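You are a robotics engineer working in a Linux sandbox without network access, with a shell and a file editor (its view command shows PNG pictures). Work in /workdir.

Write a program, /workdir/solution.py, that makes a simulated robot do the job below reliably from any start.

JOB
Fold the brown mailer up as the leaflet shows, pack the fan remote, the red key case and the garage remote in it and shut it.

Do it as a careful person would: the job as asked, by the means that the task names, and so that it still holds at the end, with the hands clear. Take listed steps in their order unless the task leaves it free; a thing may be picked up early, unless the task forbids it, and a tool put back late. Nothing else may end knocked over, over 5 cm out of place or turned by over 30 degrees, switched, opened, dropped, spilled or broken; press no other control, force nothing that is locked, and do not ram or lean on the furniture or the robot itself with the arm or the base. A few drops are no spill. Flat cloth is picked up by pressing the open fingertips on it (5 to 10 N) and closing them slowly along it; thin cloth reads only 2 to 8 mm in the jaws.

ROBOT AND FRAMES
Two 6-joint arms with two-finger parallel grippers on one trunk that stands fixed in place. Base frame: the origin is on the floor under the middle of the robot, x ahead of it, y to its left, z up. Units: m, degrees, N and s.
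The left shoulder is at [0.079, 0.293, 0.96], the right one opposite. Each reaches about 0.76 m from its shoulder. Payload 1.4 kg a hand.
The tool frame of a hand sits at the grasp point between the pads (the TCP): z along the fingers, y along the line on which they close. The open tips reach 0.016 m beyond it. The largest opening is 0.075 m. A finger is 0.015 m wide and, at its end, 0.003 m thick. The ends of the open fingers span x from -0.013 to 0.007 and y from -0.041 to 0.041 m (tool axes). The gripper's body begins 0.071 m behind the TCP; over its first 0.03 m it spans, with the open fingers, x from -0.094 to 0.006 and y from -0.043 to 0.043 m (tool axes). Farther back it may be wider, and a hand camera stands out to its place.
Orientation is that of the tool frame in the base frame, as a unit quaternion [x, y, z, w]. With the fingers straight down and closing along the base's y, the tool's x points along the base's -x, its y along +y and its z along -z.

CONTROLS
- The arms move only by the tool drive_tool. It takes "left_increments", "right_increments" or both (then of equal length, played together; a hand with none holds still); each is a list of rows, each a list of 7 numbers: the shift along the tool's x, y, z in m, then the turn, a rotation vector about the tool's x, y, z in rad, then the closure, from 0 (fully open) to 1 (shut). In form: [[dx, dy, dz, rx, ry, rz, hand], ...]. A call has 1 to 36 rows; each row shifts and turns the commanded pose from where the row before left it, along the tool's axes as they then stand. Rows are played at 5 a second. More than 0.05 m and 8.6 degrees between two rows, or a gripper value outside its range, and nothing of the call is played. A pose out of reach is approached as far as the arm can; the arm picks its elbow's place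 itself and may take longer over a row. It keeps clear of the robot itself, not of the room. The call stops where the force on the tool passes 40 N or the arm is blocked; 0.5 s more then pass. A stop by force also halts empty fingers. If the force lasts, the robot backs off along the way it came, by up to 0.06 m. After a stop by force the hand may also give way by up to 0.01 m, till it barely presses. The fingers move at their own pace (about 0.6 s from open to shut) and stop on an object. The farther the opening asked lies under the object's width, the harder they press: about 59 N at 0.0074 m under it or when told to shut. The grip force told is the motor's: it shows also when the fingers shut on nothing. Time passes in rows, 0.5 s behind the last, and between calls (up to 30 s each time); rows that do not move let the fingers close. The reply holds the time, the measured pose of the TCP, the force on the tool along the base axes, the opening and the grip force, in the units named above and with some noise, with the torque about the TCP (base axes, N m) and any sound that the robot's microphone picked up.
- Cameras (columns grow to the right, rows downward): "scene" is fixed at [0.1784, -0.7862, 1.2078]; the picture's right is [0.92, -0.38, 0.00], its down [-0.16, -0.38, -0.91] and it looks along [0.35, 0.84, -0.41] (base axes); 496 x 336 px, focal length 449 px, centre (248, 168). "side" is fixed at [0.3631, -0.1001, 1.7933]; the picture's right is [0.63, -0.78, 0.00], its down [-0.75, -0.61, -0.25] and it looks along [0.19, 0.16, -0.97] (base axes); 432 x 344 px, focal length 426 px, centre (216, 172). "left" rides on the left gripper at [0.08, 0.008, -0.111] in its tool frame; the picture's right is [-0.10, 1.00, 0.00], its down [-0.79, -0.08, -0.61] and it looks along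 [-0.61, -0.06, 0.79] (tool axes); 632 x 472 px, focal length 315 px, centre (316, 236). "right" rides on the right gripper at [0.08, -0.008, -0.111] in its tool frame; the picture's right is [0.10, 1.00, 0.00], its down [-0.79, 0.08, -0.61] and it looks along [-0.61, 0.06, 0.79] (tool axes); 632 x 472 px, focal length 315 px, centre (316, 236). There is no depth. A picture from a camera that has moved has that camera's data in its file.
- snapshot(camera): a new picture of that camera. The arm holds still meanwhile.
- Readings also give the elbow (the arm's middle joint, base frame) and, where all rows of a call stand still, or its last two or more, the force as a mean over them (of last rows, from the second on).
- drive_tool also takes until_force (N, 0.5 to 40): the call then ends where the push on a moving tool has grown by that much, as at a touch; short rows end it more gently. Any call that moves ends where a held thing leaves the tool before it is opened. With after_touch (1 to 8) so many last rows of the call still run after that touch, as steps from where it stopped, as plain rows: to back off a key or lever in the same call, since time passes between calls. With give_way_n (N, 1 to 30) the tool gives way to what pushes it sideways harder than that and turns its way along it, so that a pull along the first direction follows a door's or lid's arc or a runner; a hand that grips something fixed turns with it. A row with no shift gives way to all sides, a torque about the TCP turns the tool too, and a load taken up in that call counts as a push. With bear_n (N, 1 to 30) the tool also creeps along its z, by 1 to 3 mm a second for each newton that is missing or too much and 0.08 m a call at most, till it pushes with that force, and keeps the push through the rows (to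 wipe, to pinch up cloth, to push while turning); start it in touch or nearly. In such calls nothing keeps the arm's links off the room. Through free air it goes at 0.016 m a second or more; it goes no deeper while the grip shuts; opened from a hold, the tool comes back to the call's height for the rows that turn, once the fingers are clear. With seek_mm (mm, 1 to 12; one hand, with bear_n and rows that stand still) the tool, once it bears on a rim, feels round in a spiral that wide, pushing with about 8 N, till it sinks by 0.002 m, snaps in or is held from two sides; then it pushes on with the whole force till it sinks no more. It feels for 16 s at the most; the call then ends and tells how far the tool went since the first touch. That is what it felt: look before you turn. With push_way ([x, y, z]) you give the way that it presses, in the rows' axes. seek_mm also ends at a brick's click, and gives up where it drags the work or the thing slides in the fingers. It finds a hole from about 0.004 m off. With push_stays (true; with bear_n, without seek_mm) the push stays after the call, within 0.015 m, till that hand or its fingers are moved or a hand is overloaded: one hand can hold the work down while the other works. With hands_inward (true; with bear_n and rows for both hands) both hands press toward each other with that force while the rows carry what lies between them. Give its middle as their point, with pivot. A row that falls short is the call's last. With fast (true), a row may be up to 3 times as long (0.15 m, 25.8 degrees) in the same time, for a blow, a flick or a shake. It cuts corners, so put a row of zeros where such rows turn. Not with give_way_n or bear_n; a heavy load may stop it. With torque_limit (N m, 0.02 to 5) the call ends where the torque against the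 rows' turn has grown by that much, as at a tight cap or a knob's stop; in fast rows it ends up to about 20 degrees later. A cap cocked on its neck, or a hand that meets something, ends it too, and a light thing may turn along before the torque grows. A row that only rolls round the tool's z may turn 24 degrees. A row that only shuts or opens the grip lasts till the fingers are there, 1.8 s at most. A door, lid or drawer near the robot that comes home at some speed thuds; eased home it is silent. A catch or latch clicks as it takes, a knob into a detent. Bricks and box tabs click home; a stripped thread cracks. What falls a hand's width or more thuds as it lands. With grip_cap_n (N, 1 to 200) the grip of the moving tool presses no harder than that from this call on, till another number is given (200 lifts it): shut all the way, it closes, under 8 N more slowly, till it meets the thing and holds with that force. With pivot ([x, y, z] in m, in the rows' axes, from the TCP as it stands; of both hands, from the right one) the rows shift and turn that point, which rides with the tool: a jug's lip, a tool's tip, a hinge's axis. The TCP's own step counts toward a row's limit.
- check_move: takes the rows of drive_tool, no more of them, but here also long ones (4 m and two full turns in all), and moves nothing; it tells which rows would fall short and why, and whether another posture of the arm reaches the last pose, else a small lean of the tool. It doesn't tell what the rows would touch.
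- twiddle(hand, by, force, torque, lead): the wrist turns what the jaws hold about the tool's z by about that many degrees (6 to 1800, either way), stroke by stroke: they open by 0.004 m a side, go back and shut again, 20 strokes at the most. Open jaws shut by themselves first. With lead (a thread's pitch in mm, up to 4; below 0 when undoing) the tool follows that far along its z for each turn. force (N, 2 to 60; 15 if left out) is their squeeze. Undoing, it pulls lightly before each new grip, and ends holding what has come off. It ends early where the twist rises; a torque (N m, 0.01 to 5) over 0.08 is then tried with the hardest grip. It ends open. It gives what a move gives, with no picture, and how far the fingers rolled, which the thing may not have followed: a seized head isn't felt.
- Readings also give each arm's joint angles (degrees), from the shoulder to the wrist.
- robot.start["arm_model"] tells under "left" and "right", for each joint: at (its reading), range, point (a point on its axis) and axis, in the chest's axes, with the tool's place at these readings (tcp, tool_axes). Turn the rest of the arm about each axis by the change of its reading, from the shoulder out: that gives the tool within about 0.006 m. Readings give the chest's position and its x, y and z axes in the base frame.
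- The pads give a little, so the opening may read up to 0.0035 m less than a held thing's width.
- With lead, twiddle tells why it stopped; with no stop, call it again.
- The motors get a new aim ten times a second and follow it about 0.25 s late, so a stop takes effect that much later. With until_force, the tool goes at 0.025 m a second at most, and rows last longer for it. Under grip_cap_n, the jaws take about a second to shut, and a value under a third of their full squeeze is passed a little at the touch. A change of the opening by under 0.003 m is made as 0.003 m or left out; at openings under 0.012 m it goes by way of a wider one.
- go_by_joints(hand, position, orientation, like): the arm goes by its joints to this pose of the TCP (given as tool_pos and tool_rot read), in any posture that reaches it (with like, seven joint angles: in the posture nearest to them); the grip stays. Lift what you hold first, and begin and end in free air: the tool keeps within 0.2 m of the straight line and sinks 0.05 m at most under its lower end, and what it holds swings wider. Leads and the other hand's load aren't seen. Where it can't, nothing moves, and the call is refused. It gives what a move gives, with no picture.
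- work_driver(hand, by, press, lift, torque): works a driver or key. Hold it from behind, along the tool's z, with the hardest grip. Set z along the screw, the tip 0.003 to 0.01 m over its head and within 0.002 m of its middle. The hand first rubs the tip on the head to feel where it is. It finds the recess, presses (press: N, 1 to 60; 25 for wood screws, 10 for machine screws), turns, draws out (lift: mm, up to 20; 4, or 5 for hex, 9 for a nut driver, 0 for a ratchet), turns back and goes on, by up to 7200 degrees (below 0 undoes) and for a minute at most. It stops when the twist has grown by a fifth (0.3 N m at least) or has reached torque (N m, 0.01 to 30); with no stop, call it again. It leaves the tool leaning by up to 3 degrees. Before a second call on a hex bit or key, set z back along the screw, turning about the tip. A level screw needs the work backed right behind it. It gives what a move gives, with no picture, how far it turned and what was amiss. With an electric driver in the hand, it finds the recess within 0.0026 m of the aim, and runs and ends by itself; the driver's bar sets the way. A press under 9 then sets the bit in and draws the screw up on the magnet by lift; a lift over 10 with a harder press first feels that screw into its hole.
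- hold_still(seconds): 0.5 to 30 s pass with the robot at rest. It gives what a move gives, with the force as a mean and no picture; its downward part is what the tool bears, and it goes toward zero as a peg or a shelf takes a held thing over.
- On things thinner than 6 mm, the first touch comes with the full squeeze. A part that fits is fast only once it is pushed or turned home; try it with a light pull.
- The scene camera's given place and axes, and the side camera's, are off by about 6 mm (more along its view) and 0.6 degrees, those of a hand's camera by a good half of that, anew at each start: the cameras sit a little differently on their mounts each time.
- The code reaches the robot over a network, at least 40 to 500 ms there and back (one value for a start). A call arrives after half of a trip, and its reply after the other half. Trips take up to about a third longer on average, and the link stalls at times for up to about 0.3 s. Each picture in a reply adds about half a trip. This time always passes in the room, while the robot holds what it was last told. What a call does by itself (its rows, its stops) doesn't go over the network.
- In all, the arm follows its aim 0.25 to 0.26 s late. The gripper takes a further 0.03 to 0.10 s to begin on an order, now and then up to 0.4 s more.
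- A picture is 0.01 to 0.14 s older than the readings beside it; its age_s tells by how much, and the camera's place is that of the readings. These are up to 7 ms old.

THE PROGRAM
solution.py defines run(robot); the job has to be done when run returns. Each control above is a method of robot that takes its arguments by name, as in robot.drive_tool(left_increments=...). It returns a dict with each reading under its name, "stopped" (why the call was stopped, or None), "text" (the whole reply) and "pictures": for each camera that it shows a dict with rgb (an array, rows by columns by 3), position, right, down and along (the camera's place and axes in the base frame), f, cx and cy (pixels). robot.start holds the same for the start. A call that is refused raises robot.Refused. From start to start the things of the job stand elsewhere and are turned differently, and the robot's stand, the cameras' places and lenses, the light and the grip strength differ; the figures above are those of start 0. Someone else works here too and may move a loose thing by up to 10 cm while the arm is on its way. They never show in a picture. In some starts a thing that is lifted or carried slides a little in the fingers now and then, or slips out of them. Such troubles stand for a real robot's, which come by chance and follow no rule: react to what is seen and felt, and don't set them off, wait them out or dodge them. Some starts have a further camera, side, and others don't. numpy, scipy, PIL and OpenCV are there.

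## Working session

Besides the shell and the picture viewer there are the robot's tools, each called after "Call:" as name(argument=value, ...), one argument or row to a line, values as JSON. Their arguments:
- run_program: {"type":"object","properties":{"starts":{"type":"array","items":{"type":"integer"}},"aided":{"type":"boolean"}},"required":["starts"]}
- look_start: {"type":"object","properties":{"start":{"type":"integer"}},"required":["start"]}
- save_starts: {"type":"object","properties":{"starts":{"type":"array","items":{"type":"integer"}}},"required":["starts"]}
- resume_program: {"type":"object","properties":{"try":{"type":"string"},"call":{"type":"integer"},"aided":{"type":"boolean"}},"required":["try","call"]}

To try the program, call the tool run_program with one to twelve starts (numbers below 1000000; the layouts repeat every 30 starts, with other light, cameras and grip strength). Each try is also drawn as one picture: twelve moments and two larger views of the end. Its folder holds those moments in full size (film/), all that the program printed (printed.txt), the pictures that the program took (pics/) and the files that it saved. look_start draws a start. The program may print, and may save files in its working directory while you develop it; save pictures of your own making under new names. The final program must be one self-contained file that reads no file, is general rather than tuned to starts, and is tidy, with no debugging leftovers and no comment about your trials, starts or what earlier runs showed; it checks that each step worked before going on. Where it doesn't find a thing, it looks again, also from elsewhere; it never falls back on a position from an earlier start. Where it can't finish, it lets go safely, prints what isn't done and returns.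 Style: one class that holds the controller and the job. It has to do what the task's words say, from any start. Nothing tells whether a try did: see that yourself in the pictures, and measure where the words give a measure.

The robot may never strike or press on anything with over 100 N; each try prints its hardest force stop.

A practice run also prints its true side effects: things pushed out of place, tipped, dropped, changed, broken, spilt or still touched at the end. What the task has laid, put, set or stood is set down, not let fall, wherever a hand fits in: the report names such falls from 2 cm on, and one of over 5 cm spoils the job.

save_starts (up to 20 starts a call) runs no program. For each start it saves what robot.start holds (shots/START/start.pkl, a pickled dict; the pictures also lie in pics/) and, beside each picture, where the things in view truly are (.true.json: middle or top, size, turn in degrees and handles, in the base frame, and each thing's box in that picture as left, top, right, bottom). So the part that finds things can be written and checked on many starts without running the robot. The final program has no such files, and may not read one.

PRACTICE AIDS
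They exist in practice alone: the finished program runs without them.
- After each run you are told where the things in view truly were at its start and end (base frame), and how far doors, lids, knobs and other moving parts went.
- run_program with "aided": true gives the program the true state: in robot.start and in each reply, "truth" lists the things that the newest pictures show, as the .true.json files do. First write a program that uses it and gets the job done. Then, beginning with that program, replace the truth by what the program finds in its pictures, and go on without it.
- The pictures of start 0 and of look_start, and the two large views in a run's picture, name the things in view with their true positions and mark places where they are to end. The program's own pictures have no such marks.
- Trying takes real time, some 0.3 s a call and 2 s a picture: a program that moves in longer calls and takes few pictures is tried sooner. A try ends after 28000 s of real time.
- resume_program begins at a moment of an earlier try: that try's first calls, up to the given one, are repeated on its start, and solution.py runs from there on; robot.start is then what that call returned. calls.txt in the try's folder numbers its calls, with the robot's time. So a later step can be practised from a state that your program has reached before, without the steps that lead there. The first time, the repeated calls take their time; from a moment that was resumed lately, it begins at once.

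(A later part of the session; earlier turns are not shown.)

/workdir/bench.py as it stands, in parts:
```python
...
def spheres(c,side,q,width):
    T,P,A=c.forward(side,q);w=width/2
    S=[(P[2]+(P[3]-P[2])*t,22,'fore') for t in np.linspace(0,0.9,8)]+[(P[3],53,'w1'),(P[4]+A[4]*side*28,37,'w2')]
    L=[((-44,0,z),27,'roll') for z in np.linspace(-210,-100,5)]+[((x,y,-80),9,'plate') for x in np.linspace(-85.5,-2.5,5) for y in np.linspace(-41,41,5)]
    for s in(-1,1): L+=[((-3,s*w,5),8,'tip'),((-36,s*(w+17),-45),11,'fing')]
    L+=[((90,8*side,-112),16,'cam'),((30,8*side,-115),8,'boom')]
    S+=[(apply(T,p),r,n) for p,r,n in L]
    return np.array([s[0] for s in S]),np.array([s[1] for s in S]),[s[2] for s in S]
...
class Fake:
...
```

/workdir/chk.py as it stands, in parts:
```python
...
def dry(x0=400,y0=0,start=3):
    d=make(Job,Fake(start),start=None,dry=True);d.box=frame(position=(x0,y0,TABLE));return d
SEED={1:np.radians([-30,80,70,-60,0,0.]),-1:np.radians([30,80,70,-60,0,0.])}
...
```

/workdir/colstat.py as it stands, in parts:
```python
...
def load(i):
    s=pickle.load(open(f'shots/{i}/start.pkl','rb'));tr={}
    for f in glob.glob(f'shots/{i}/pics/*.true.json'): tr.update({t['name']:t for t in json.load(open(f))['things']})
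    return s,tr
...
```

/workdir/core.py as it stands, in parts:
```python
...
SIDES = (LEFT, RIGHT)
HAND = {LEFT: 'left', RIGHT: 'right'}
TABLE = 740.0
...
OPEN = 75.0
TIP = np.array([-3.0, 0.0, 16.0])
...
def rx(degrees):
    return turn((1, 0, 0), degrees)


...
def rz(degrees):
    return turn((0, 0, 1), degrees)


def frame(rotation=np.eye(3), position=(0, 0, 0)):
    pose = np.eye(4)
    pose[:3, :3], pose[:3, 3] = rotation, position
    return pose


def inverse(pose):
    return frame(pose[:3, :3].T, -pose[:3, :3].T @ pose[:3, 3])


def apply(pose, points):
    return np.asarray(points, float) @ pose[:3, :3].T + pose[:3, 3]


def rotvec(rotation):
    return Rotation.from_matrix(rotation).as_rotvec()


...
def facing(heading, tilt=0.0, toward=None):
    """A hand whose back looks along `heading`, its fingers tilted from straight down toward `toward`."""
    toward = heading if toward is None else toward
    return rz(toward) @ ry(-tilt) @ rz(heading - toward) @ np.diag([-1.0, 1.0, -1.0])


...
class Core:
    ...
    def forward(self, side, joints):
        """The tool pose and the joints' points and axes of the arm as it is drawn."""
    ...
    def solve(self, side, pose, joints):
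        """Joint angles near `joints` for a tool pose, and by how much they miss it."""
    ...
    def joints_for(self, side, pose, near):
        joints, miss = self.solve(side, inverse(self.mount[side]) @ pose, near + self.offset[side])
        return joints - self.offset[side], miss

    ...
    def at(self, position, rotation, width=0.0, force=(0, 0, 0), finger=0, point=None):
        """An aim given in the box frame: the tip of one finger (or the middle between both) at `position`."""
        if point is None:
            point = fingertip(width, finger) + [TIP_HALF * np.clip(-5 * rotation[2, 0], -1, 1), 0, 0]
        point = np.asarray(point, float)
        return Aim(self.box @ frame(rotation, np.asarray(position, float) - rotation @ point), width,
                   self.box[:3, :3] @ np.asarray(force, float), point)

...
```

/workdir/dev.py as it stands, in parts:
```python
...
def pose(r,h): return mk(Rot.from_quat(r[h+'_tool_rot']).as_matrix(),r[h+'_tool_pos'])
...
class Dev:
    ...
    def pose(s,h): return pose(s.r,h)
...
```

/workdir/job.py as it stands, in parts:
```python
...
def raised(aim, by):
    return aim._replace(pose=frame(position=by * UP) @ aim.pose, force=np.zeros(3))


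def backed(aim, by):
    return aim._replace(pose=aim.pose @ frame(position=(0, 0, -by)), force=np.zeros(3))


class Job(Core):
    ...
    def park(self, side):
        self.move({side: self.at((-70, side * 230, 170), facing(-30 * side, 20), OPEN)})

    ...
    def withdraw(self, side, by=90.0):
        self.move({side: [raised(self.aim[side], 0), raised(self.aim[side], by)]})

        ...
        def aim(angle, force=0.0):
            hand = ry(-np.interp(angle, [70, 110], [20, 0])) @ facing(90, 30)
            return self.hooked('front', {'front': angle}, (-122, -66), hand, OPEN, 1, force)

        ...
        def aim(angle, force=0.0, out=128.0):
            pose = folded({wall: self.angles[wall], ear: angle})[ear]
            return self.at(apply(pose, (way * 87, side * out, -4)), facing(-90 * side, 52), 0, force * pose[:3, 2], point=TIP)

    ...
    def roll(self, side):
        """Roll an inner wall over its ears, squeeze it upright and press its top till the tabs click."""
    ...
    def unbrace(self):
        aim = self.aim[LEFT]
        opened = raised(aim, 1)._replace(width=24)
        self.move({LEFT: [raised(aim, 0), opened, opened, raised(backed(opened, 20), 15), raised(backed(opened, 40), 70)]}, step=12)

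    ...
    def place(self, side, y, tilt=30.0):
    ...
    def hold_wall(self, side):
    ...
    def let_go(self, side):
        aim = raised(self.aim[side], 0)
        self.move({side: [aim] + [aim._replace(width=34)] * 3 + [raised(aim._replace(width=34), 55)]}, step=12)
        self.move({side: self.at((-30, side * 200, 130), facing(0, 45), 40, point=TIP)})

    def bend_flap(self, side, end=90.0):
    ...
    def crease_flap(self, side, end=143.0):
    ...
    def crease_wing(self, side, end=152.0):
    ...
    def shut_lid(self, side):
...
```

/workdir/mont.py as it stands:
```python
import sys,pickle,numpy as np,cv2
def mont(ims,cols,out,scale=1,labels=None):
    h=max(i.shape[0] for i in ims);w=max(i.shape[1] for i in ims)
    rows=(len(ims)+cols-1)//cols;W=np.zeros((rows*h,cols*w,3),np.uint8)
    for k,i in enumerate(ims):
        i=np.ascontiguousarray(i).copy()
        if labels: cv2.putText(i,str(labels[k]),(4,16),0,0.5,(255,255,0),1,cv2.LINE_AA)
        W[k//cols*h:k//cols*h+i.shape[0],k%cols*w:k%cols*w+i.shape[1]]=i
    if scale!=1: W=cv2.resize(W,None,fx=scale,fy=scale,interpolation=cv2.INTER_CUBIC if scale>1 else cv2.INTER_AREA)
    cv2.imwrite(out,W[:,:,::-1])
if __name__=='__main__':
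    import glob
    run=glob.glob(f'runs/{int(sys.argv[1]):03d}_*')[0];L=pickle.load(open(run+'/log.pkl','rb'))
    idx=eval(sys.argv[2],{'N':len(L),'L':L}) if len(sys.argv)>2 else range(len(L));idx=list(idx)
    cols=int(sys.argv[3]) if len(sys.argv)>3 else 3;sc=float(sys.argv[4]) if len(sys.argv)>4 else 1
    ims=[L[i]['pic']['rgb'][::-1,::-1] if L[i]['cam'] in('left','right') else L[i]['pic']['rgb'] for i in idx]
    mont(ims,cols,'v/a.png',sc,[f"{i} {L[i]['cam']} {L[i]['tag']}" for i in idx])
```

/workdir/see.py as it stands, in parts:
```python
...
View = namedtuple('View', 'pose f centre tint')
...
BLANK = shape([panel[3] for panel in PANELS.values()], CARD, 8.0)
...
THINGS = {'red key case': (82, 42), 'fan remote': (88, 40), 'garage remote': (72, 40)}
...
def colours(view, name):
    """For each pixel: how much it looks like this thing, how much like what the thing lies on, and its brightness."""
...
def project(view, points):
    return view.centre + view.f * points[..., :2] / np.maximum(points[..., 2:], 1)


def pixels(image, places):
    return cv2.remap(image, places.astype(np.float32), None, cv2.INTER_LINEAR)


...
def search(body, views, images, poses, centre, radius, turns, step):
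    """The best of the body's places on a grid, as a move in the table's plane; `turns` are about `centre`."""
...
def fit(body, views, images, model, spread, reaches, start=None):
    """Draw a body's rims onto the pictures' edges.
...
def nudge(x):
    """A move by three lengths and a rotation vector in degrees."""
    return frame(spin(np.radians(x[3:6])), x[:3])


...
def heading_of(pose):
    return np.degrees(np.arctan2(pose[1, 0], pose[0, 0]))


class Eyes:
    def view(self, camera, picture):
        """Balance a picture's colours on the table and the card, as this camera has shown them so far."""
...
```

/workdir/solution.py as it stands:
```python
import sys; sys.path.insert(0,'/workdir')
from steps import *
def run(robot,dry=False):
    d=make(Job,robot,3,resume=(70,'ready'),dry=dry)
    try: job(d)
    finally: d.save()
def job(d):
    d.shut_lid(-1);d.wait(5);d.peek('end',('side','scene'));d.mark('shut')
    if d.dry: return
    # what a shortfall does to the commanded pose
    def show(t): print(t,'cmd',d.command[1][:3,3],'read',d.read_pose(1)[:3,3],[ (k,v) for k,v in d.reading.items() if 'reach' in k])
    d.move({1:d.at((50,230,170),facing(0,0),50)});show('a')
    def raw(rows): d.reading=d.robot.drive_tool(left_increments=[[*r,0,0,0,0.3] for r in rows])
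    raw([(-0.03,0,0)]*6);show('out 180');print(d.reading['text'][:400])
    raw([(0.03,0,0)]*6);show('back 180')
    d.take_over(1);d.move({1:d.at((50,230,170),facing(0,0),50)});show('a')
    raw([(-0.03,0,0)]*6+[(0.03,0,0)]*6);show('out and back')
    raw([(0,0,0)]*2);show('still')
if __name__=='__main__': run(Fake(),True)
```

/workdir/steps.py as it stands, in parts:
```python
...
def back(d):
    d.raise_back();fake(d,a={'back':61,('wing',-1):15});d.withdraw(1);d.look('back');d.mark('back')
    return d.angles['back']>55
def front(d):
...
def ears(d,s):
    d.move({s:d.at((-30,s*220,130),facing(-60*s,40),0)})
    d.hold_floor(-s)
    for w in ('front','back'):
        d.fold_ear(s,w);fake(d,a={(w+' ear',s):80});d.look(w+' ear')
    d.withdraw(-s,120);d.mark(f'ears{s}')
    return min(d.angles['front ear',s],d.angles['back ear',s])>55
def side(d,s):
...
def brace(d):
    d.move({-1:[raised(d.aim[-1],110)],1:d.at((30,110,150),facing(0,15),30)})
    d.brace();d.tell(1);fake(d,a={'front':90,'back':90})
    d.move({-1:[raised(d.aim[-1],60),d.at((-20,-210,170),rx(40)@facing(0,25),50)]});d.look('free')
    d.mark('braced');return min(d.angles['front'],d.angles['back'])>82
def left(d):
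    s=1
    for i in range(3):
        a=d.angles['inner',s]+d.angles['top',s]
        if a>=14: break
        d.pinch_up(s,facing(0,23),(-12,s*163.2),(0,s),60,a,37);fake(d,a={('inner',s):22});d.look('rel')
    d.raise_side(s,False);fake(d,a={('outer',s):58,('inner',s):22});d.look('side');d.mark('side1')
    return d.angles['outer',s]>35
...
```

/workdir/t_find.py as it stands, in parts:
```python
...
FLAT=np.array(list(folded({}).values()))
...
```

View /workdir/v/a.png

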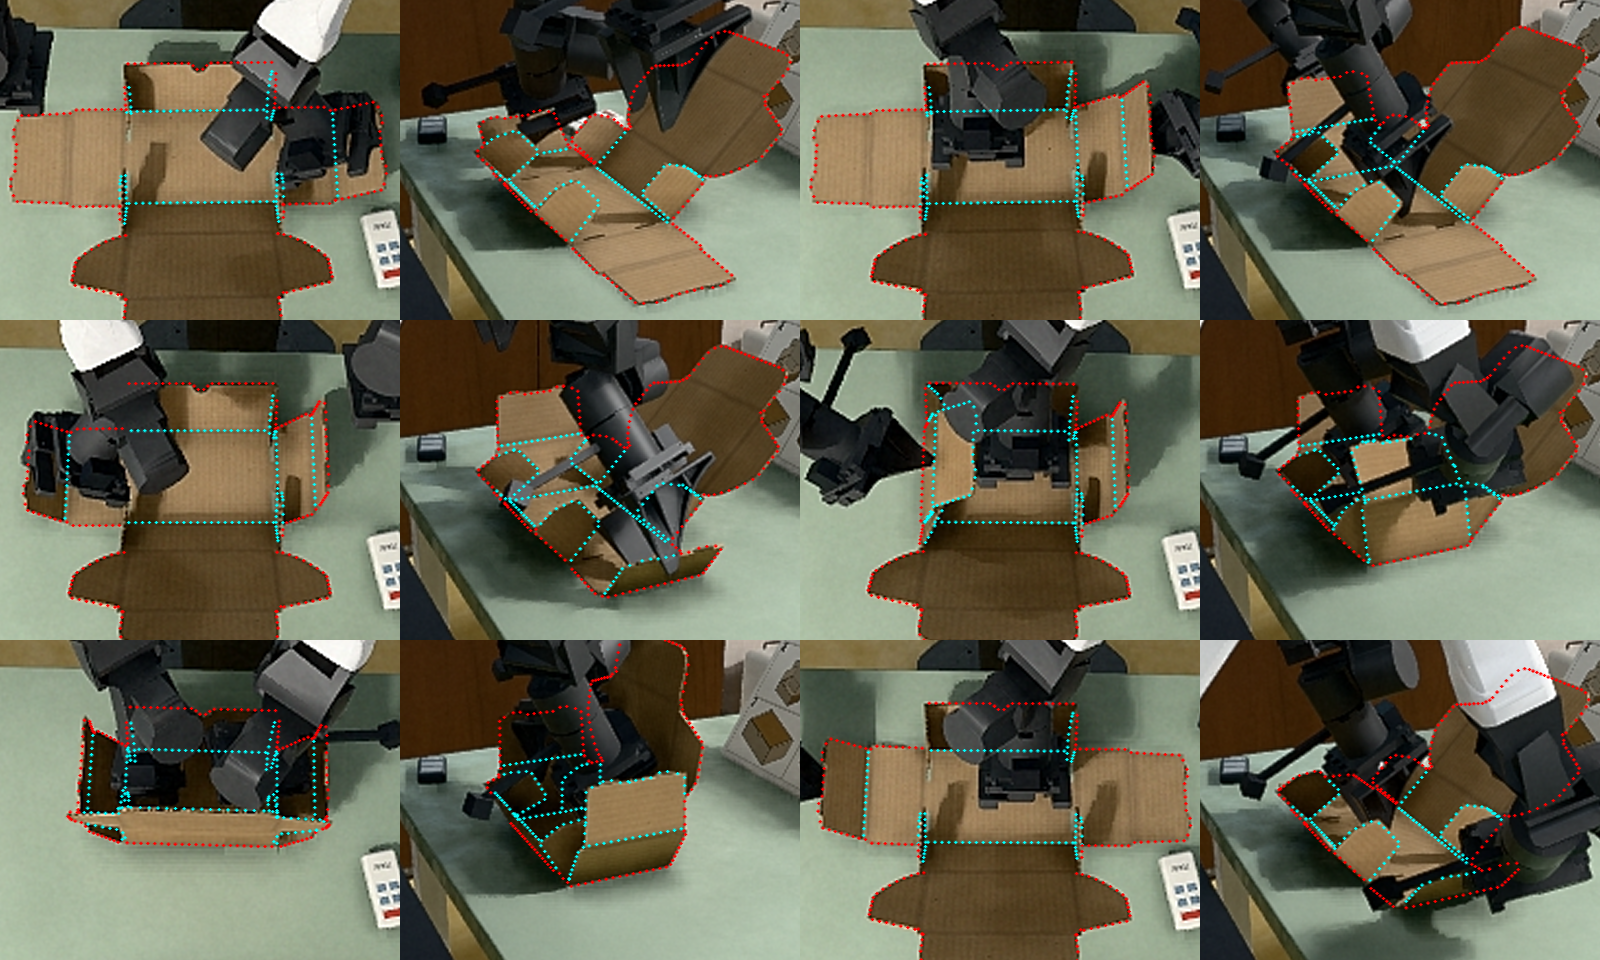

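```bash
cd /workdir
cat > design.py <<'E'
import io,contextlib,itertools
from chk import *
from see import *
import steps
d=dry(390);W={1:[],-1:[]}
def ns():
    for h in SIDES:
        if apply(inverse(d.box)@d.aim[h].pose,TIP)[2]<66 and (not W[h] or np.abs(W[h][-1]-d.joints[h]).max()>0.15): W[h].append(d.joints[h].copy())
d.note_step=ns
with contextlib.redirect_stdout(io.StringIO()):
    d.park(1);d.park(-1);steps.back(d);steps.front(d);steps.ears(d,1);steps.ears(d,-1);steps.side(d,-1);steps.brace(d);d.roll(-1);d.unbrace();steps.left(d);d.roll(1)
print({h:len(W[h]) for h in SIDES})
pic=d.robot.start['pictures']
def cam(p): return frame(np.c_[p['right'],p['down'],p['along']],1000*np.array(p['position']))
X0={h:inverse(Fake(3).T[h])@cam(pic[HAND[h]]) for h in SIDES}
SP=np.array([2.3]*6+[3]*3+[0.35]*3+[15]*3+[1,1])
def tool(h,q,x):
    p=d.chain[h]['points'][0];return frame(position=p)@nudge(np.r_[x[12:17],0])@frame(position=-p)@d.forward(h,q+np.radians(x[:6]))[0]
def diff(a,b): m=inverse(a)@b;return np.r_[m[:3,3],np.degrees(rotvec(m[:3,:3]))]
def jac(f): f0=f(np.zeros(17));return np.array([diff(f0,f(0.01*u))/0.01 for u in np.eye(17)]).T
h=int(sys.argv[1]);Wq=W[h]+[q*[-1,1,1,1,-1,-1] for q in W[-h]]
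T=np.array([jac(lambda x:tool(h,q,x)@frame(position=TIP))[:3] for q in Wq[::3]]);Q=np.einsum('nij,nik->jk',T,T)/len(T)
C=[];d.angles={k:0 for k in d.angles};v0=View(np.eye(4),315,np.array([316,236]),None)
for x,y,z,hd,t,ln in itertools.product((-110,-40,30,110),(100,160,230),(70,130,190),(30,0,-30,-60,-90,-115),(-15,5,25,45),(-35,0,35)):
    R=rz(hd*h)@rx(ln*h)@facing(0,t);aim=d.at((x,h*y,z),R,OPEN,point=TIP);cp=aim.pose@X0[h]
    P=apply(inverse(cp)@d.box,BLANK.points);uv=project(v0,P);ok=(P[:,2]>60)&(uv[:,0]>10)&(uv[:,0]<622)&(uv[:,1]>10)&(uv[:,1]<462)
    if ok.mean()<0.6: continue
    q,m=d.joints_for(h,aim.pose,SEED[h]);lim=d.chain[h]['range']
    if m>0.5 or np.degrees(np.minimum(q-lim[:,0],lim[:,1]-q)).min()<8: continue
    S,r,n=spheres(d,h,q,75)
    if (h*S[:,1]-r).min()<35 or (S[:,2]-r).min()<TABLE+45 or (np.linalg.norm(np.maximum(np.abs(S-[-40,0,827.5])-[200,433,27.5],0),axis=1)-r).min()<35: continue
    P=P[ok];n2=(BLANK.normals@(inverse(cp)@d.box)[:3,:3].T)[ok];n2=project(v0,P+n2)-uv[ok];n2/=np.linalg.norm(n2,axis=1)[:,None]
    J=np.array([((project(v0,apply(inverse(nudge(0.01*u)),P))-uv[ok])*n2).sum(1)/0.01 for u in np.eye(6)]).T
    cov=np.linalg.inv(J.T@J/9)+np.diag([1.2]*3+[0.25]*3)**2;A=jac(lambda x:tool(h,q,x)@X0[h]@nudge(x[6:12]))
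    C.append(((x,y,z,hd,t,ln),A.T@np.linalg.solve(cov,A),ok.mean(),q))
print(len(C));I0=np.diag(1/SP**2);ch=[]
def val(I): return np.sqrt(np.trace(Q@np.linalg.inv(I)))
for k in range(14):
    I=I0+sum(c[1] for c in ch);ch.append(min(C,key=lambda c:val(I+c[1])))
    if k in(5,7,9,13):
        for _ in range(2):
            for j in range(len(ch)):
                I=I0+sum(c[1] for i,c in enumerate(ch) if i!=j);ch[j]=min(C,key=lambda c:val(I+c[1]))
        print(k+1,round(val(I0+sum(c[1] for c in ch)),2),[(c[0],round(c[2],1)) for c in ch] if k in(7,9) else '')
E
python3 design.py -1 2>&1 | sed 's/np.float64//g'
```

```text
{1: 48, -1: 66}
799
6 1.97 
8 1.72 [((-40, 160, 70, -90, 45, -35), (0.8)), ((-110, 100, 130, 30, 25, -35), (0.7)), ((30, 160, 70, -30, -15, 0), (0.8)), ((110, 230, 70, -60, 45, 35), (0.8)), ((-110, 230, 70, 30, -15, -35), (1.0)), ((-40, 160, 70, -115, -15, 35), (1.0)), ((-40, 230, 70, -90, 45, 35), (1.0)), ((110, 100, 70, -115, 25, 0), (0.9))]
10 1.54 [((-40, 160, 70, -90, 45, -35), (0.8)), ((-110, 100, 130, 30, 25, -35), (0.7)), ((30, 160, 70, -30, -15, 0), (0.8)), ((110, 230, 70, -60, 45, 35), (0.8)), ((-110, 230, 70, 30, -15, -35), (1.0)), ((-40, 160, 70, -115, -15, 35), (1.0)), ((-40, 230, 70, -90, 45, 35), (1.0)), ((110, 100, 70, -115, 25, 0), (0.9)), ((-110, 230, 70, 30, -15, -35), (1.0)), ((-110, 160, 190, -30, 45, 35), (0.9))]
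14 1.3 
```

```bash
cd /workdir; cat > t_lay.py <<'E'
from t_find import *
RES=5;X,Y=np.meshgrid(np.arange(100,900,RES),np.arange(-650,600,RES),indexing='ij');G=np.dstack([X,Y,0*X+TABLE])
def cell(p): return np.rint((np.asarray(p)[:,1::-1]-(-650,100))/RES).astype(np.int32)
ims=[]
for i in eval(sys.argv[1]):
    s,tr=load(i);e=Eyes();e.casts={};t=tr['brown mailer'];box=frame(rz(t['yaw']+90),[*1000*np.array(t['centre'][:2]),TABLE]);T=0
    for c in('side','scene'):
        v=e.view(c,s['pictures'][c]);im=[colours(v,'mailer')];m,_=search(BLANK,[v],im,box@FLAT,box[:3,3],30,np.arange(-4,5,2),6)
        x,C,f=fit(BLANK,[v],im,lambda x:[inverse(v.pose@nudge(x))@m@box@FLAT],[8,8,15,0.8,0.8,0.8],(12,8,6,6));v=v._replace(pose=inverse(m)@v.pose@nudge(x))
        T=T+pixels(im[0],project(v,apply(inverse(v.pose),G)))[...,1]
    im=np.dstack([T*40,T*70,T*40]).astype(np.uint8).copy();goal=frame(position=(390,0,TABLE));yaw=(heading_of(box)+180)%360-180
    def fill(b,col):
        for p in PANELS.values(): cv2.fillPoly(im,[cell(apply(b,np.c_[p[3],np.zeros(len(p[3]))]))],col)
    for u in np.linspace(0,1,25): fill(frame(rz(yaw*(1-u)),box[:3,3]+min(1,u*1.5)*(goal[:3,3]-box[:3,3])),(90,90,140))
    fill(box,(170,120,60))
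    for p in PANELS.values(): cv2.polylines(im,[cell(apply(goal,np.c_[p[3],np.zeros(len(p[3]))]))],True,(255,255,0))
    for n,col in zip(THINGS,((255,0,0),(255,255,255),(0,200,255))):
        t=tr[n];p=frame(rz(t['yaw']+90),1000*np.array(t['centre']));l,w=np.array(THINGS[n])/2
        cv2.fillPoly(im,[cell(apply(p,[(l,w,0),(-l,w,0),(-l,-w,0),(l,-w,0)]))],col)
    ims.append(im[::-1,::-1])
mont(ims,6,'v/a.png',1,list(eval(sys.argv[1])))
E
python3 t_lay.py "range(30)"
```

```text
(no output)
```

View /workdir/v/a.png

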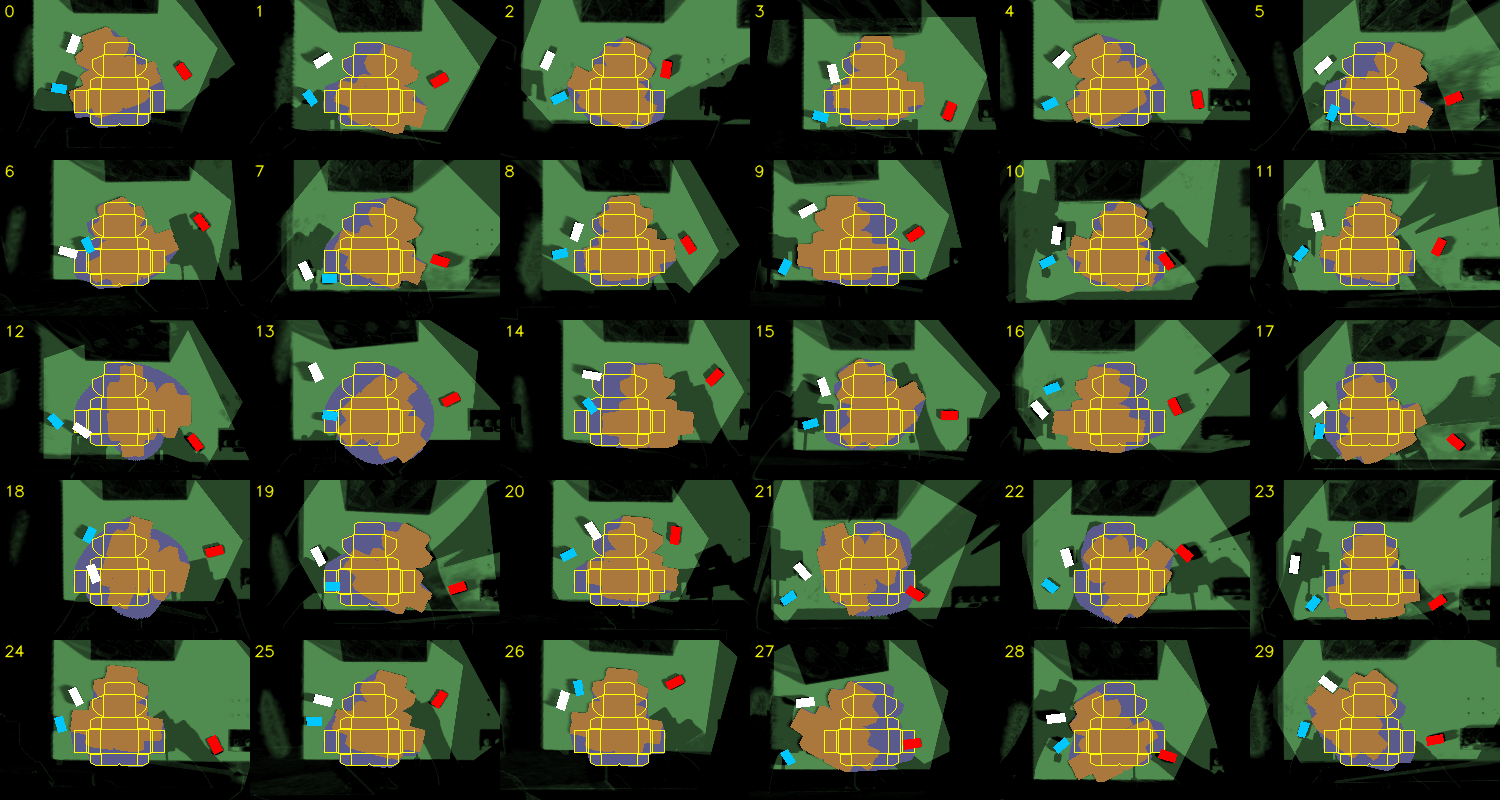

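```bash
cd /workdir; cat > t_range.py <<'E'
import io,contextlib,re
from chk import *
import steps
def whole(d):
    S=steps
    yield 'park';d.park(1);d.park(-1)
    yield 'back';S.back(d)
    yield 'front';S.front(d)
    yield 'earsL';S.ears(d,1)
    yield 'earsR';S.ears(d,-1)
    yield 'side';S.side(d,-1)
    yield 'brace';S.brace(d)
    yield 'rollR';d.roll(-1);d.unbrace()
    yield 'left';S.left(d)
    yield 'rollL';d.roll(1)
    d.angles.update({k:90 for k in d.angles if k not in('lid','flap') and k[0]!='wing'});d.withdraw(1);d.withdraw(-1);d.park(1);d.park(-1)
    yield 'place';d.place(-1,-49);d.park(-1);d.place(1,50);d.place(1,0)
    yield 'hold';d.hold_wall(1)
    yield 'flap';d.bend_flap(-1);d.angles['flap']=49;d.crease_flap(-1);d.angles['flap']=87
    yield 'wingR';d.crease_wing(-1);d.let_go(1);d.hold_wall(-1)
    yield 'wingL';d.crease_wing(1);d.park(1);d.let_go(-1)
    yield 'lid';d.shut_lid(-1)
    yield 'end'
for x0,y0 in eval(sys.argv[1]):
    d=dry(x0,y0);out=[];g=whole(d);tag=None
    while True:
        f=io.StringIO()
        with contextlib.redirect_stdout(f): nxt=next(g,None)
        w={}
        for k,v in re.findall(r'(UNREACH|LIMIT|PLATFORM|HANDS) (-?\d+)',f.getvalue()): w[k]=min(w.get(k,99),int(v))
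        if w: out.append(f"{tag}:"+','.join(f'{k[0]}{v}' for k,v in w.items()))
        tag=nxt
        if nxt is None: break
    print(x0,y0,' '.join(out))
E
python3 t_range.py "[(350,0),(375,0),(400,0),(422,-46),(425,0),(450,0),(475,0),(500,0),(450,-40),(450,30)]"
```

```text
350 0 back:P-7 front:P10 left:P12,H-9 rollL:H2 hold:P-5 flap:P3 wingR:P-5 wingL:P-2
375 0 front:L3 left:H-3 rollL:H7
400 0 front:L0,U-14 left:H1 rollL:H12
422 -46 back:U-16,L0 front:L0,U-12 left:H5 rollL:H14
425 0 front:L0,U-75 left:H6
450 0 back:U-16,L0 front:L0,U-398,H-33 earsL:U-397,L0,H12 earsR:U-383,L0 side:U-322,L0 brace:U-384,L0 rollR:U-338,L0 rollL:U-390,L0 place:U-390,L0 flap:U-542,L0 wingR:U-465,L0 wingL:U-390,L0 lid:U-479,L0
475 0 back:U-40,L0 front:U-400,L0,H-16 earsL:U-400,L0 earsR:U-387,L0 side:U-327,L0 brace:U-385,L0 rollR:U-346,L0 rollL:U-398,L0 place:U-390,L0 flap:U-549,L0 wingR:U-471,L0 wingL:U-393,L0 lid:U-486,L0
500 0 back:U-300,L0 front:U-136,L0 earsL:U-20,L2 earsR:U-295,L0 side:U-335,L0 brace:U-387,L0 rollR:U-357,L0 rollL:U-408,L0 place:U-391,L0 flap:U-555,L0 wingR:U-478,L0 wingL:U-397,L0 lid:U-493,L0
450 -40 back:U-255,L0 front:U-395,L0,H-28 earsL:U-394,L0,H-1 earsR:U-380,L0 side:U-318,L0 brace:U-381,L0,H8 rollR:U-336,L0 rollL:U-391,L0 place:U-391,L0 flap:U-539,L0 wingR:U-457,L0 wingL:U-394,L0 lid:U-470,L0
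450 30 back:U-43 front:L0,U-401,H-29 earsL:U-400,L0,H12 earsR:U-385,L0 side:U-327,L0 brace:U-387,L0 rollR:U-348,L0 rollL:U-390,L0 place:U-390,L0 flap:U-545,L0 wingR:U-472,L0 wingL:U-387,L0 lid:U-487,L0
```

```bash
cd /workdir; cat > t_edge.py <<'E'
from t_find import *
RES=2;X,Y=np.meshgrid(np.arange(100,950,RES),np.arange(-450,560,RES),indexing='ij');G=np.dstack([X,Y,0*X+TABLE]);out=[]
for i in range(30):
    s,tr=load(i);e=Eyes();e.casts={};t=tr['brown mailer'];box=frame(rz(t['yaw']+90),[*1000*np.array(t['centre'][:2]),TABLE]);T=[];K=[]
    for c in('side','scene'):
        v=e.view(c,s['pictures'][c]);im=[colours(v,'mailer')];m,_=search(BLANK,[v],im,box@FLAT,box[:3,3],30,np.arange(-4,5,2),6)
        x,C,f=fit(BLANK,[v],im,lambda x:[inverse(v.pose@nudge(x))@m@box@FLAT],[8,8,15,0.8,0.8,0.8],(12,8,6,6));v=v._replace(pose=inverse(m)@v.pose@nudge(x))
        p=pixels(im[0],project(v,apply(inverse(v.pose),G)));T.append((p[...,1]>0.5)&(p[...,2]>-0.45))
    M=cv2.morphologyEx((T[0]|T[1]).astype(np.uint8),cv2.MORPH_OPEN,np.ones((9,9)))
    n,lab,st,_=cv2.connectedComponentsWithStats(M);M=np.isin(lab,[k for k in range(1,n) if st[k,4]>2500 and X[lab==k].max()>400]);H=np.zeros(M.shape,np.uint8);cv2.fillConvexPoly(H,cv2.convexHull(np.argwhere(M)[:,::-1].astype(np.int32)),1)
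    fr=[X[:,0][H[:,(y+450)//2]>0].min() for y in(-250,0,200)];le=Y[0][H[(500-100)//2]>0].max()
    far=min(X[:,0][(M[:,j])&(X[:,0]<900)].max(initial=0) or 999 for j in range((450-90)//2,(450+90)//2))
    print(i,fr,le,far,far-fr[1],np.round(box[:2,3]),round(heading_of(box)))
E
python3 t_edge.py | sed 's/np.int64//g'
```

```text
0 [(340), (340), (342)] 508 812 472 [464.  22.] 20
1 [(248), (250), (252)] 456 716 466 [377. -56.] -17
2 [(288), (276), (264)] 488 786 510 [418.  37.] -26
3 [(250), (250), (252)] 452 296 46 [422. -46.] 2
4 [(296), (298), (300)] 428 756 458 [433.  38.] 26
5 [(376), (304), (246)] 340 724 420 [387. -88.] -22
6 [(298), (296), (296)] 558 766 470 [417. -66.] 22
7 [(240), (242), (244)] 394 264 22 [413. -53.] -23
8 [(242), (236), (232)] 478 292 56 [424. -51.] 6
9 [(302), (302), (300)] 488 758 456 [421. 134.] 0
10 [(200), (198), (198)] 488 242 44 [394.  33.] -20
11 [(238), (242), (246)] 434 286 44 [425.  19.] -11
12 [(188), (194), (200)] 392 692 498 [441. -63.] -89
13 [(298), (296), (296)] 428 758 462 [449. -37.] -139
14 [(290), (294), (296)] 284 774 480 [ 380. -143.] 1
15 [(244), (246), (246)] 418 734 488 [423. -64.] 34
16 [(236), (240), (242)] 508 702 462 [365. 105.] -6
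17 [(198), (200), (202)] 338 676 476 [336. -59.] 25
18 [(292), (290), (290)] 284 798 508 [484. -52.] -106
19 [(286), (246), (250)] 488 726 480 [393. -92.] -30
20 [(294), (296), (300)] 332 774 478 [418. -63.] -5
21 [(202), (200), (198)] 484 672 472 [451. 114.] -73
22 [(242), (246), (248)] 436 698 452 [387. -89.] 52
23 [(202), (202), (200)] 436 666 464 [328. -22.] 5
24 [(286), (290), (296)] 334 338 48 [470.  14.] -6
25 [(298), (298), (298)] 540 766 468 [446. -46.] -14
26 [(336), (340), (342)] 382 806 466 [459.  17.] -6
27 [(252), (250), (250)] 484 712 462 [402. 173.] -29
28 [(198), (200), (200)] 550 680 480 [350.  31.] 28
29 [(296), (296), (296)] 434 772 476 [484. 112.] -41
```

```bash
cd /workdir
cat > t_pick.py <<'E'
from chk import *
from colstat import load
from see import THINGS
d=dry(0,0)
def ok(h,aim):
    q,m=d.joints_for(h,aim.pose,SEED[h]);lim=d.chain[h]['range']
    if m>0.5 or np.degrees(np.minimum(q-lim[:,0],lim[:,1]-q)).min()<4: return False
    S,r,n=spheres(d,h,q,75)
    return (np.linalg.norm(np.maximum(np.abs(S-[-40,0,827.5])-[200,433,27.5],0),axis=1)-r).min()>18
for i in range(30):
    s,tr=load(i);out=[]
    for n in THINGS:
        t=tr[n];p=1000*np.array(t['centre']);res=None;h=1 if p[1]>0 else -1
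        for lean in(0,10,20,30):
          for h in (h,-h):
            good=[]
            for hd in((t['yaw']+180)%180-180,(t['yaw']+180)%180):
                hd=(hd+90+180)%360-180
                g=[tl for tl in range(-20,61,10) if any(all(ok(h,a) for a in(aim,backed(aim,30),raised(aim,30))) for l in {lean,-lean} for aim in [d.at((*p[:2],5),rz(hd)@rx(l)@facing(0,tl),68)])]
                if g: good.append((round(hd),g[0],g[-1]))
            if good: break
          if good: break
        if not(lean==0 and any(a<=30<=b for _,a,b in good)): out.append(f"{n[:3]} {p[:2]} yaw{(t['yaw']+180)%180-90:.0f} {HAND[h][0]} lean{lean} {good}")
    print(i,' | '.join(out))
E
python3 t_pick.py
```

```text
0 fan [676. 229.] yaw-20 l lean0 [(-20, 40, 60)]
1 
2 
3 
4 
5 gar [333. 183.] yaw-22 l lean0 [(-22, -20, 20)]
6 
7 
8 
9 fan [643. 306.] yaw-60 l lean0 [(-60, 40, 60), (120, -20, -20)]
10 
11 
12 
13 
14 fan [620. 139.] yaw80 l lean20 [(80, -20, 40), (-100, -20, 50)]
15 red [ 420. -401.] yaw-89 r lean0 [(91, -20, 20)]
16 
17 gar [341. 251.] yaw-6 l lean0 [(-6, -20, 20)]
18 
19 
20 fan [643. 132.] yaw33 l lean0 [(33, 40, 60)]
21 
22 
23 gar [281. 281.] yaw-38 l lean0 [(-38, -20, 10)]
24 
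25 fan [596. 232.] yaw76 l lean10 [(76, -20, 60), (-104, -20, 30)]
26 red [ 685. -278.] yaw-63 r lean10 [(-63, 50, 60)]
27 fan [585. 322.] yaw-86 l lean0 [(-86, 0, 20), (94, -10, 20)] | gar [311. 407.] yaw33 l lean0 [(33, -20, 10)]
28 
29 red [ 399. -327.] yaw-79 r lean0 [(101, -20, 20)] | fan [677. 207.] yaw51 l lean0 [(51, 60, 60)]
```

```bash
cd /workdir; ls runs/047_* runs/050_* runs/053_* | head -40; grep -n "pinch_up" *.py old/*.py | grep -v "^job.py\|^job_v2\|^steps"; for r in 41 42 43 44 45 46 47 48 49 50 53; do echo "== $r"; head -c 500 runs/0${r}_*/printed.txt; echo; done 2>/dev/null | cut -c1-170
```

```text
runs/047_start3:
calls.txt
film
film.png
log.pkl
pics
printed.txt
solution.py

runs/050_start3:
calls.txt
film
film.png
log.pkl
mark_back.pkl
mark_ears-1.pkl
mark_ears1.pkl
mark_front.pkl
pics
printed.txt
solution.py

runs/053_start3:
calls.txt
film
film.png
log.pkl
mark_ears-1.pkl
mark_ears1.pkl
pics
printed.txt
solution.py
job_old1.py:30:    def pinch_up(self, side, hand, crease, outward, length, angle, end, ahead=18):
== 41
    r tip [  16.  -106.6   42.3] err [-16.  -16.9 -27.3] [-1.8  3.7 -0.2] F [ -2.5 -12.3   4. ] w 71.0 0.1
  [0] on t 431.6 FW90 RFE90 RBE3 RO90 RT50 RI67 | ([0.429, -0.019, 0.741], 4.0, 0)
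    r tip [  12.5 -115.7   46.3] err [-19.7 -27.1 -20.9] [-4.   5.6  0.9] F [ -0.5 -14.4  11.4] w 70.7 0.1
  [1] 10N t 435.6 FW90 RFE109 RBE3 RO91 RT50 RI67 | ([0.429, -0.018, 0.741], 4.0, 0)
  WARN 243 HANDS 15 ('plate', 'plate')
    r tip [  13.9 -117.2   56. ] err [-18.5 -28.8 -10.5] [-4.6  6.3  1.3] F [  
== 42
  STOP 237 stopped in row 25 (right hand): the held thing left the tool; the commanded pose is now the measured one
  [0] 180 t 432.3 FW89 BW24 RFE88 RBE3 RO67 RT41 RI77 | ([0.432, -0.022, 0.743], 5.0, 1)
    r tip [  0.1 -64.2  33.3] err [ 0.1 15.4  9.8] [ 4.4  0.3 -0.3] F [-3.7 -2.4  6.4] w 58.8 11.6
  [1] 265 t 435.3 FW90 BW24 LO1 RFE105 RBE3 RO74 RT8 RI110 | ([0.437, -0.015, 0.741], 7.0, 0)
    r tip [ -4.1 -74.3  31. ] err [-4.1 10.2  9. ] [ 2.8  0.9 -0.3] F [-5.5 -1.3  8.7] w 58.5 9.6
  [2
== 43
  [0] 180 t 431.2 FW90 BW24 RFE90 RBE3 RO90 RT48 RI69 | ([0.43, -0.02, 0.741], 5.0, 0)
    r tip [-13.4 -71.3   5. ] err [-13.4   8.3 -18.5] [ 1.5  3.1 -0. ] F [-4.  -5.2  2.2] w 25.2 8.2
  [1] 265 t 434.8 FW90 BW24 RFE90 RBE3 RO89 RT62 RI103 | ([0.43, -0.02, 0.741], 5.0, 0)
    r tip [-13.6 -81.3   4.6] err [-13.6   3.2 -17.4] [ 1.   3.3 -0.7] F [-4.4 -5.9  4.5] w 18.5 9.4
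  [2] shut t 436.8 FW90 BW24 RFE90 RBE3 RO90 RT67 RI105 | ([0.43, -0.02, 0.741], 5.0, 0)
== mark shut call 242
    r tip [-
== 44
    r tip [ -5.6 -84.7  69.1] err [-5.6  4.7 -0.1] [ 1.2  1.5 -0.1] F [-4.5 -5.7  8.3] w 65.1 0.0
  [0] 8N t 399.7 FW90 RFE90 RBE3 RO90 RT48 RI75 | ([0.426, -0.024, 0.741], 5.0, 0)
    r tip [ -8.6 -84.5  67. ] err [-8.6  3.5  0.1] [ 0.7  2.1 -0.3] F [-5.3 -6.4 15.9] w 65.1 0.0
  [1] 15N t 403.5 FW90 BW24 RFE90 RBE3 RO90 RT61 RI75 | ([0.426, -0.024, 0.741], 5.0, 0)
    r tip [ -8.8 -84.7  65.2] err [-8.8  2.2  0.8] [ 0.5  2.3 -0.3] F [-5.9 -5.2 22.6] w 64.8 0.1
  [2] 21N t 407.0 FW90 BW24 RFE90 
== 45
    r tip [-18.  -91.5  68.7] err [-3.  -0.8 -2. ] [ 0.2  0.8 -0.1] F [ 2.8 -4.3  1.6] w 0.0 42.4
  [0] on t 410.5 FW90 RFE90 RBE3 RO90 RT39 RI75 | ([0.425, -0.025, 0.741], 4.0, 0)
    r tip [-18.5 -89.5  67.4] err [-3.5 -0.1 -1.8] [0.2 1.5 0.2] F [ 0.6 -6.5  6.2] w 0.0 43.0
  [1] 8N t 413.9 FW90 RFE90 RBE3 RO90 RT52 RI75 | ([0.425, -0.025, 0.741], 4.0, 0)
    r tip [-19.8 -88.5  64.7] err [-4.8 -0.5 -2.1] [-0.2  1.3  0. ] F [ 1.  -5.6  9.8] w 0.0 42.5
  [2] 15N t 417.6 FW90 RFE90 RBE3 RO90 RT72
== 46
    r tip [-17.5 -75.9  69.3] err [-2.5 12.   0.6] [2.8 0.6 1.3] F [2.4 0.6 1. ] w 0.0 42.2
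  [0] eased t 441.0 FW82 BW24 RFE89 RBE3 RO88 RT71 RI78 | ([0.425, -0.016, 0.741], 3.0, 0)
    l tip [-22.1 -70.6  22.6] err [-0.1  1.4 -1.4] [0.3 0.  0.5] F [-4.7  3.3  1.6] w 0.0 42.2
  [1] -72 t 443.1 FW81 BW24 LID-1 RFE89 RBE3 RO88 RT67 RI87 | ([0.424, -0.022, 0.741], 5.0, 0)
    l tip [-23.4 -87.7  29.8] err [-1.4 -6.7  5.8] [-0.8 -0.3 -0.3] F [-4.1  5.5  1.9] w 0.0 42.1
  [2] -81 t 445.1 FW81 BW24 L
== 47
  ! 214 right hand out of reach, approached as far as the arm can: row 4 (row 4: joint 4 at its end (1 is at the shoulder); short by 0.026 m and 1.0 degrees)
Traceback (most recent call last):
  File "solution.py", line 6, in run
    try: job(d)
         ~~~^^^
  File "solution.py",
== 48
  [0] free t 401.3 FW90 RFE87 RBE3 RO51 RT31 RI75 | ([0.425, -0.025, 0.741], 4.0, 0)
  [1] 180 t 405.5 FW90 BW24 RFE96 RBE3 RO58 RT37 RI82 | ([0.429, -0.02, 0.741], 6.0, 0)
  [2] 265 t 409.1 FW90 BW24 RFE100 RBE3 RO60 RT37 RI82 | ([0.433, -0.016, 0.741], 7.0, 0)
    r tip [  9.8 -75.4  63.9] err [15.7  7.8 40.3] [ 1.  -3.8  0.3] F [-12.4  -4.8  22.5] w 13.3 1.0
  [4] tilted t 415.8 FW88 BW24 RFE86 RBE3 RO59 RT36 RI82 | ([0.451, -0.006, 0.742], 10.0, 0)
    r tip [-47.5 -86.1 102.7] err [17.9  7.
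== 49
  [0] 180 t 403.2 FW90 BW24 RFE90 RBE3 RO90 RT31 RI75 | ([0.426, -0.024, 0.741], 5.0, 0)
    r tip [ -1.1 -72.2  21.9] err [-1.1  7.5 -1.6] [1.6 0.5 0.4] F [-3.7 -2.4  3.7] w 30.0 0.2
  [1] 265 t 406.2 FW90 BW24 RFE90 RBE3 RO89 RT42 RI117 | ([0.426, -0.024, 0.741], 4.0, 0)
== mark rolled call 217
  [3] tilted t 412.7 FW90 BW24 RFE90 RBE3 RO90 RT50 RI123 | ([0.429, -0.022, 0.741], 5.0, 0)
    r tip [-45.9 -90.6  81.7] err [ 0.2 -0.1  0.3] [-0.1  0.   0.1] F [-1.9  0.1 -1. ] w 16.3 0.5
  [4] shut 
== 50
    back  [1]  t 161.2 BW108 LID2 LFE1 LO1 RBE17 RO-4 RT3 RW6 | ([0.415, -0.037, 0.743], 1.0, 1)
  [2] back t 171.1 BW57 LFE1 LO1 RBE6 RT1 RW2 | ([0.415, -0.037, 0.741], 1.0, 0)
== mark back call 84
    w 59.2 inside -3.9
    w 58.8  [4]  t 198.7 FW31 BW56 LFE1 RBE6 RT1 | ([0.415, -0.037, 0.741], 1.0, 0)
  [5] rel t 204.3 FW11 BW56 LFE1 RBE6 RT1 | ([0.416, -0.038, 0.741], 1.0, 0)
    w 59.2 inside -5.2
    w 57.7  [7]  t 226.9 FW52 BW56 LFE1 RBE6 RT1 | ([0.416, -0.038, 0.741], 1.0, 0)
  [8] rel 
== 53
    ear  [1]  t 284.2 FW51 BW56 LFE1 RFE164 RBE6 RT1 | ([0.418, -0.038, 0.741], 2.0, 0)
  [2] front ear t 287.0 FW51 BW56 LFE1 RFE97 RBE6 RT1 | ([0.418, -0.038, 0.741], 2.0, 0)
    ear  [4]  t 299.7 FW51 BW45 LFE1 RFE97 RBE156 RT1 RW1 | ([0.418, -0.038, 0.741], 2.0, 0)
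  [5] back ear t 302.6 FW51 BW45 LFE1 RFE97 RBE92 RT1 RW1 | ([0.418, -0.038, 0.741], 2.0, 0)
== mark ears-1 call 142
    ear  [7]  t 328.9 FW47 BW45 LFE172 RFE97 RBE92 RT1 | ([0.418, -0.038, 0.741], 2.0, 0)
  [8] front ear t 331.7
```

```bash
cd /workdir; for r in 50 53 58; do echo "=== $r"; cat runs/0${r}_*/solution.py | cut -c1-220; done; grep -l "59, *-115\|(59,-" runs/*/solution.py; f=$(grep -l "59, *-115\|(59,-" runs/*/solution.py | tail -1); grep -n "pinch_up" $f | cut -c1-250; head -c 1500 $(dirname $f)/printed.txt
```

```text
=== 50
import sys; sys.path.insert(0,'/workdir')
from steps import *
def run(robot,dry=False):
    d=make(Job,robot,3,resume=(29,'back'),dry=dry)
    try: job(d)
    finally: d.save()
def job(d):
    d.withdraw(-1,40)
    back(d) and front(d) and ears(d,-1) and ears(d,1)
if __name__=='__main__': run(Fake(),True)
=== 53
import sys; sys.path.insert(0,'/workdir')
from steps import *
def run(robot,dry=False):
    d=make(Job,robot,3,resume=(50,'front'),dry=dry)
    try: job(d)
    finally: d.save()
def job(d):
    ears(d,-1) and ears(d,1)
if __name__=='__main__': run(Fake(),True)
=== 58
import sys; sys.path.insert(0,'/workdir')
from steps import *
def run(robot,dry=False):
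    d=make(Job,robot,3,resume=(53,'ears1'),dry=dry)
    try: job(d)
    finally: d.save()
def job(d):
    if not(side(d,-1) and brace(d)): return
    d.roll(-1);d.look('rolled');d.mark('rolled-1')
if __name__=='__main__': run(Fake(),True)
runs/029_start3/solution.py
12:        d.pinch_up(-1,facing(90),(59,-115),(1,0),60,a,end)
  [0] start t 0.0  | ([0.422, -0.046, 0.741], 2.0, 0)
    w 61.4 inside 2.3
    w 41.4  [2]  t 26.2 BW4 LID-1 RBE1 | ([0.42, -0.046, 0.742], 3.0, 0)
  [3] rel t 31.8 BW4 LID-1 RBE2 | ([0.42, -0.046, 0.742], 3.0, 0)
    w 60.7 inside 2.0
    w 55.1  [5]  t 55.4 BW43 LID-1 RBE6 | ([0.419, -0.045, 0.742], 3.0, 0)
  [6] rel t 60.8 BW16 RBE3 | ([0.419, -0.045, 0.742], 2.0, 0)
    w 55.1 inside 0.3
    w 54.8  [8]  t 82.0 BW58 RBE1 | ([0.418, -0.044, 0.742], 2.0, 0)
  [9] rel t 87.4 BW23 RBE4 | ([0.417, -0.043, 0.742], 1.0, 0)
    w 55.1 inside 1.6
    w 55.1  [11]  t 105.8 BW57 | ([0.416, -0.042, 0.742], 1.0, 0)
  [12] rel t 111.2 BW24 RBE4 | ([0.413, -0.041, 0.742], -1.0, 0)
    w 55.5 inside 1.0
    w 55.1  [14]  t 128.7 BW57 | ([0.413, -0.041, 0.742], -1.0, 0)
  [15] rel t 134.0 BW23 RBE4 | ([0.412, -0.04, 0.742], -2.0, 0)
== mark back call 72
```

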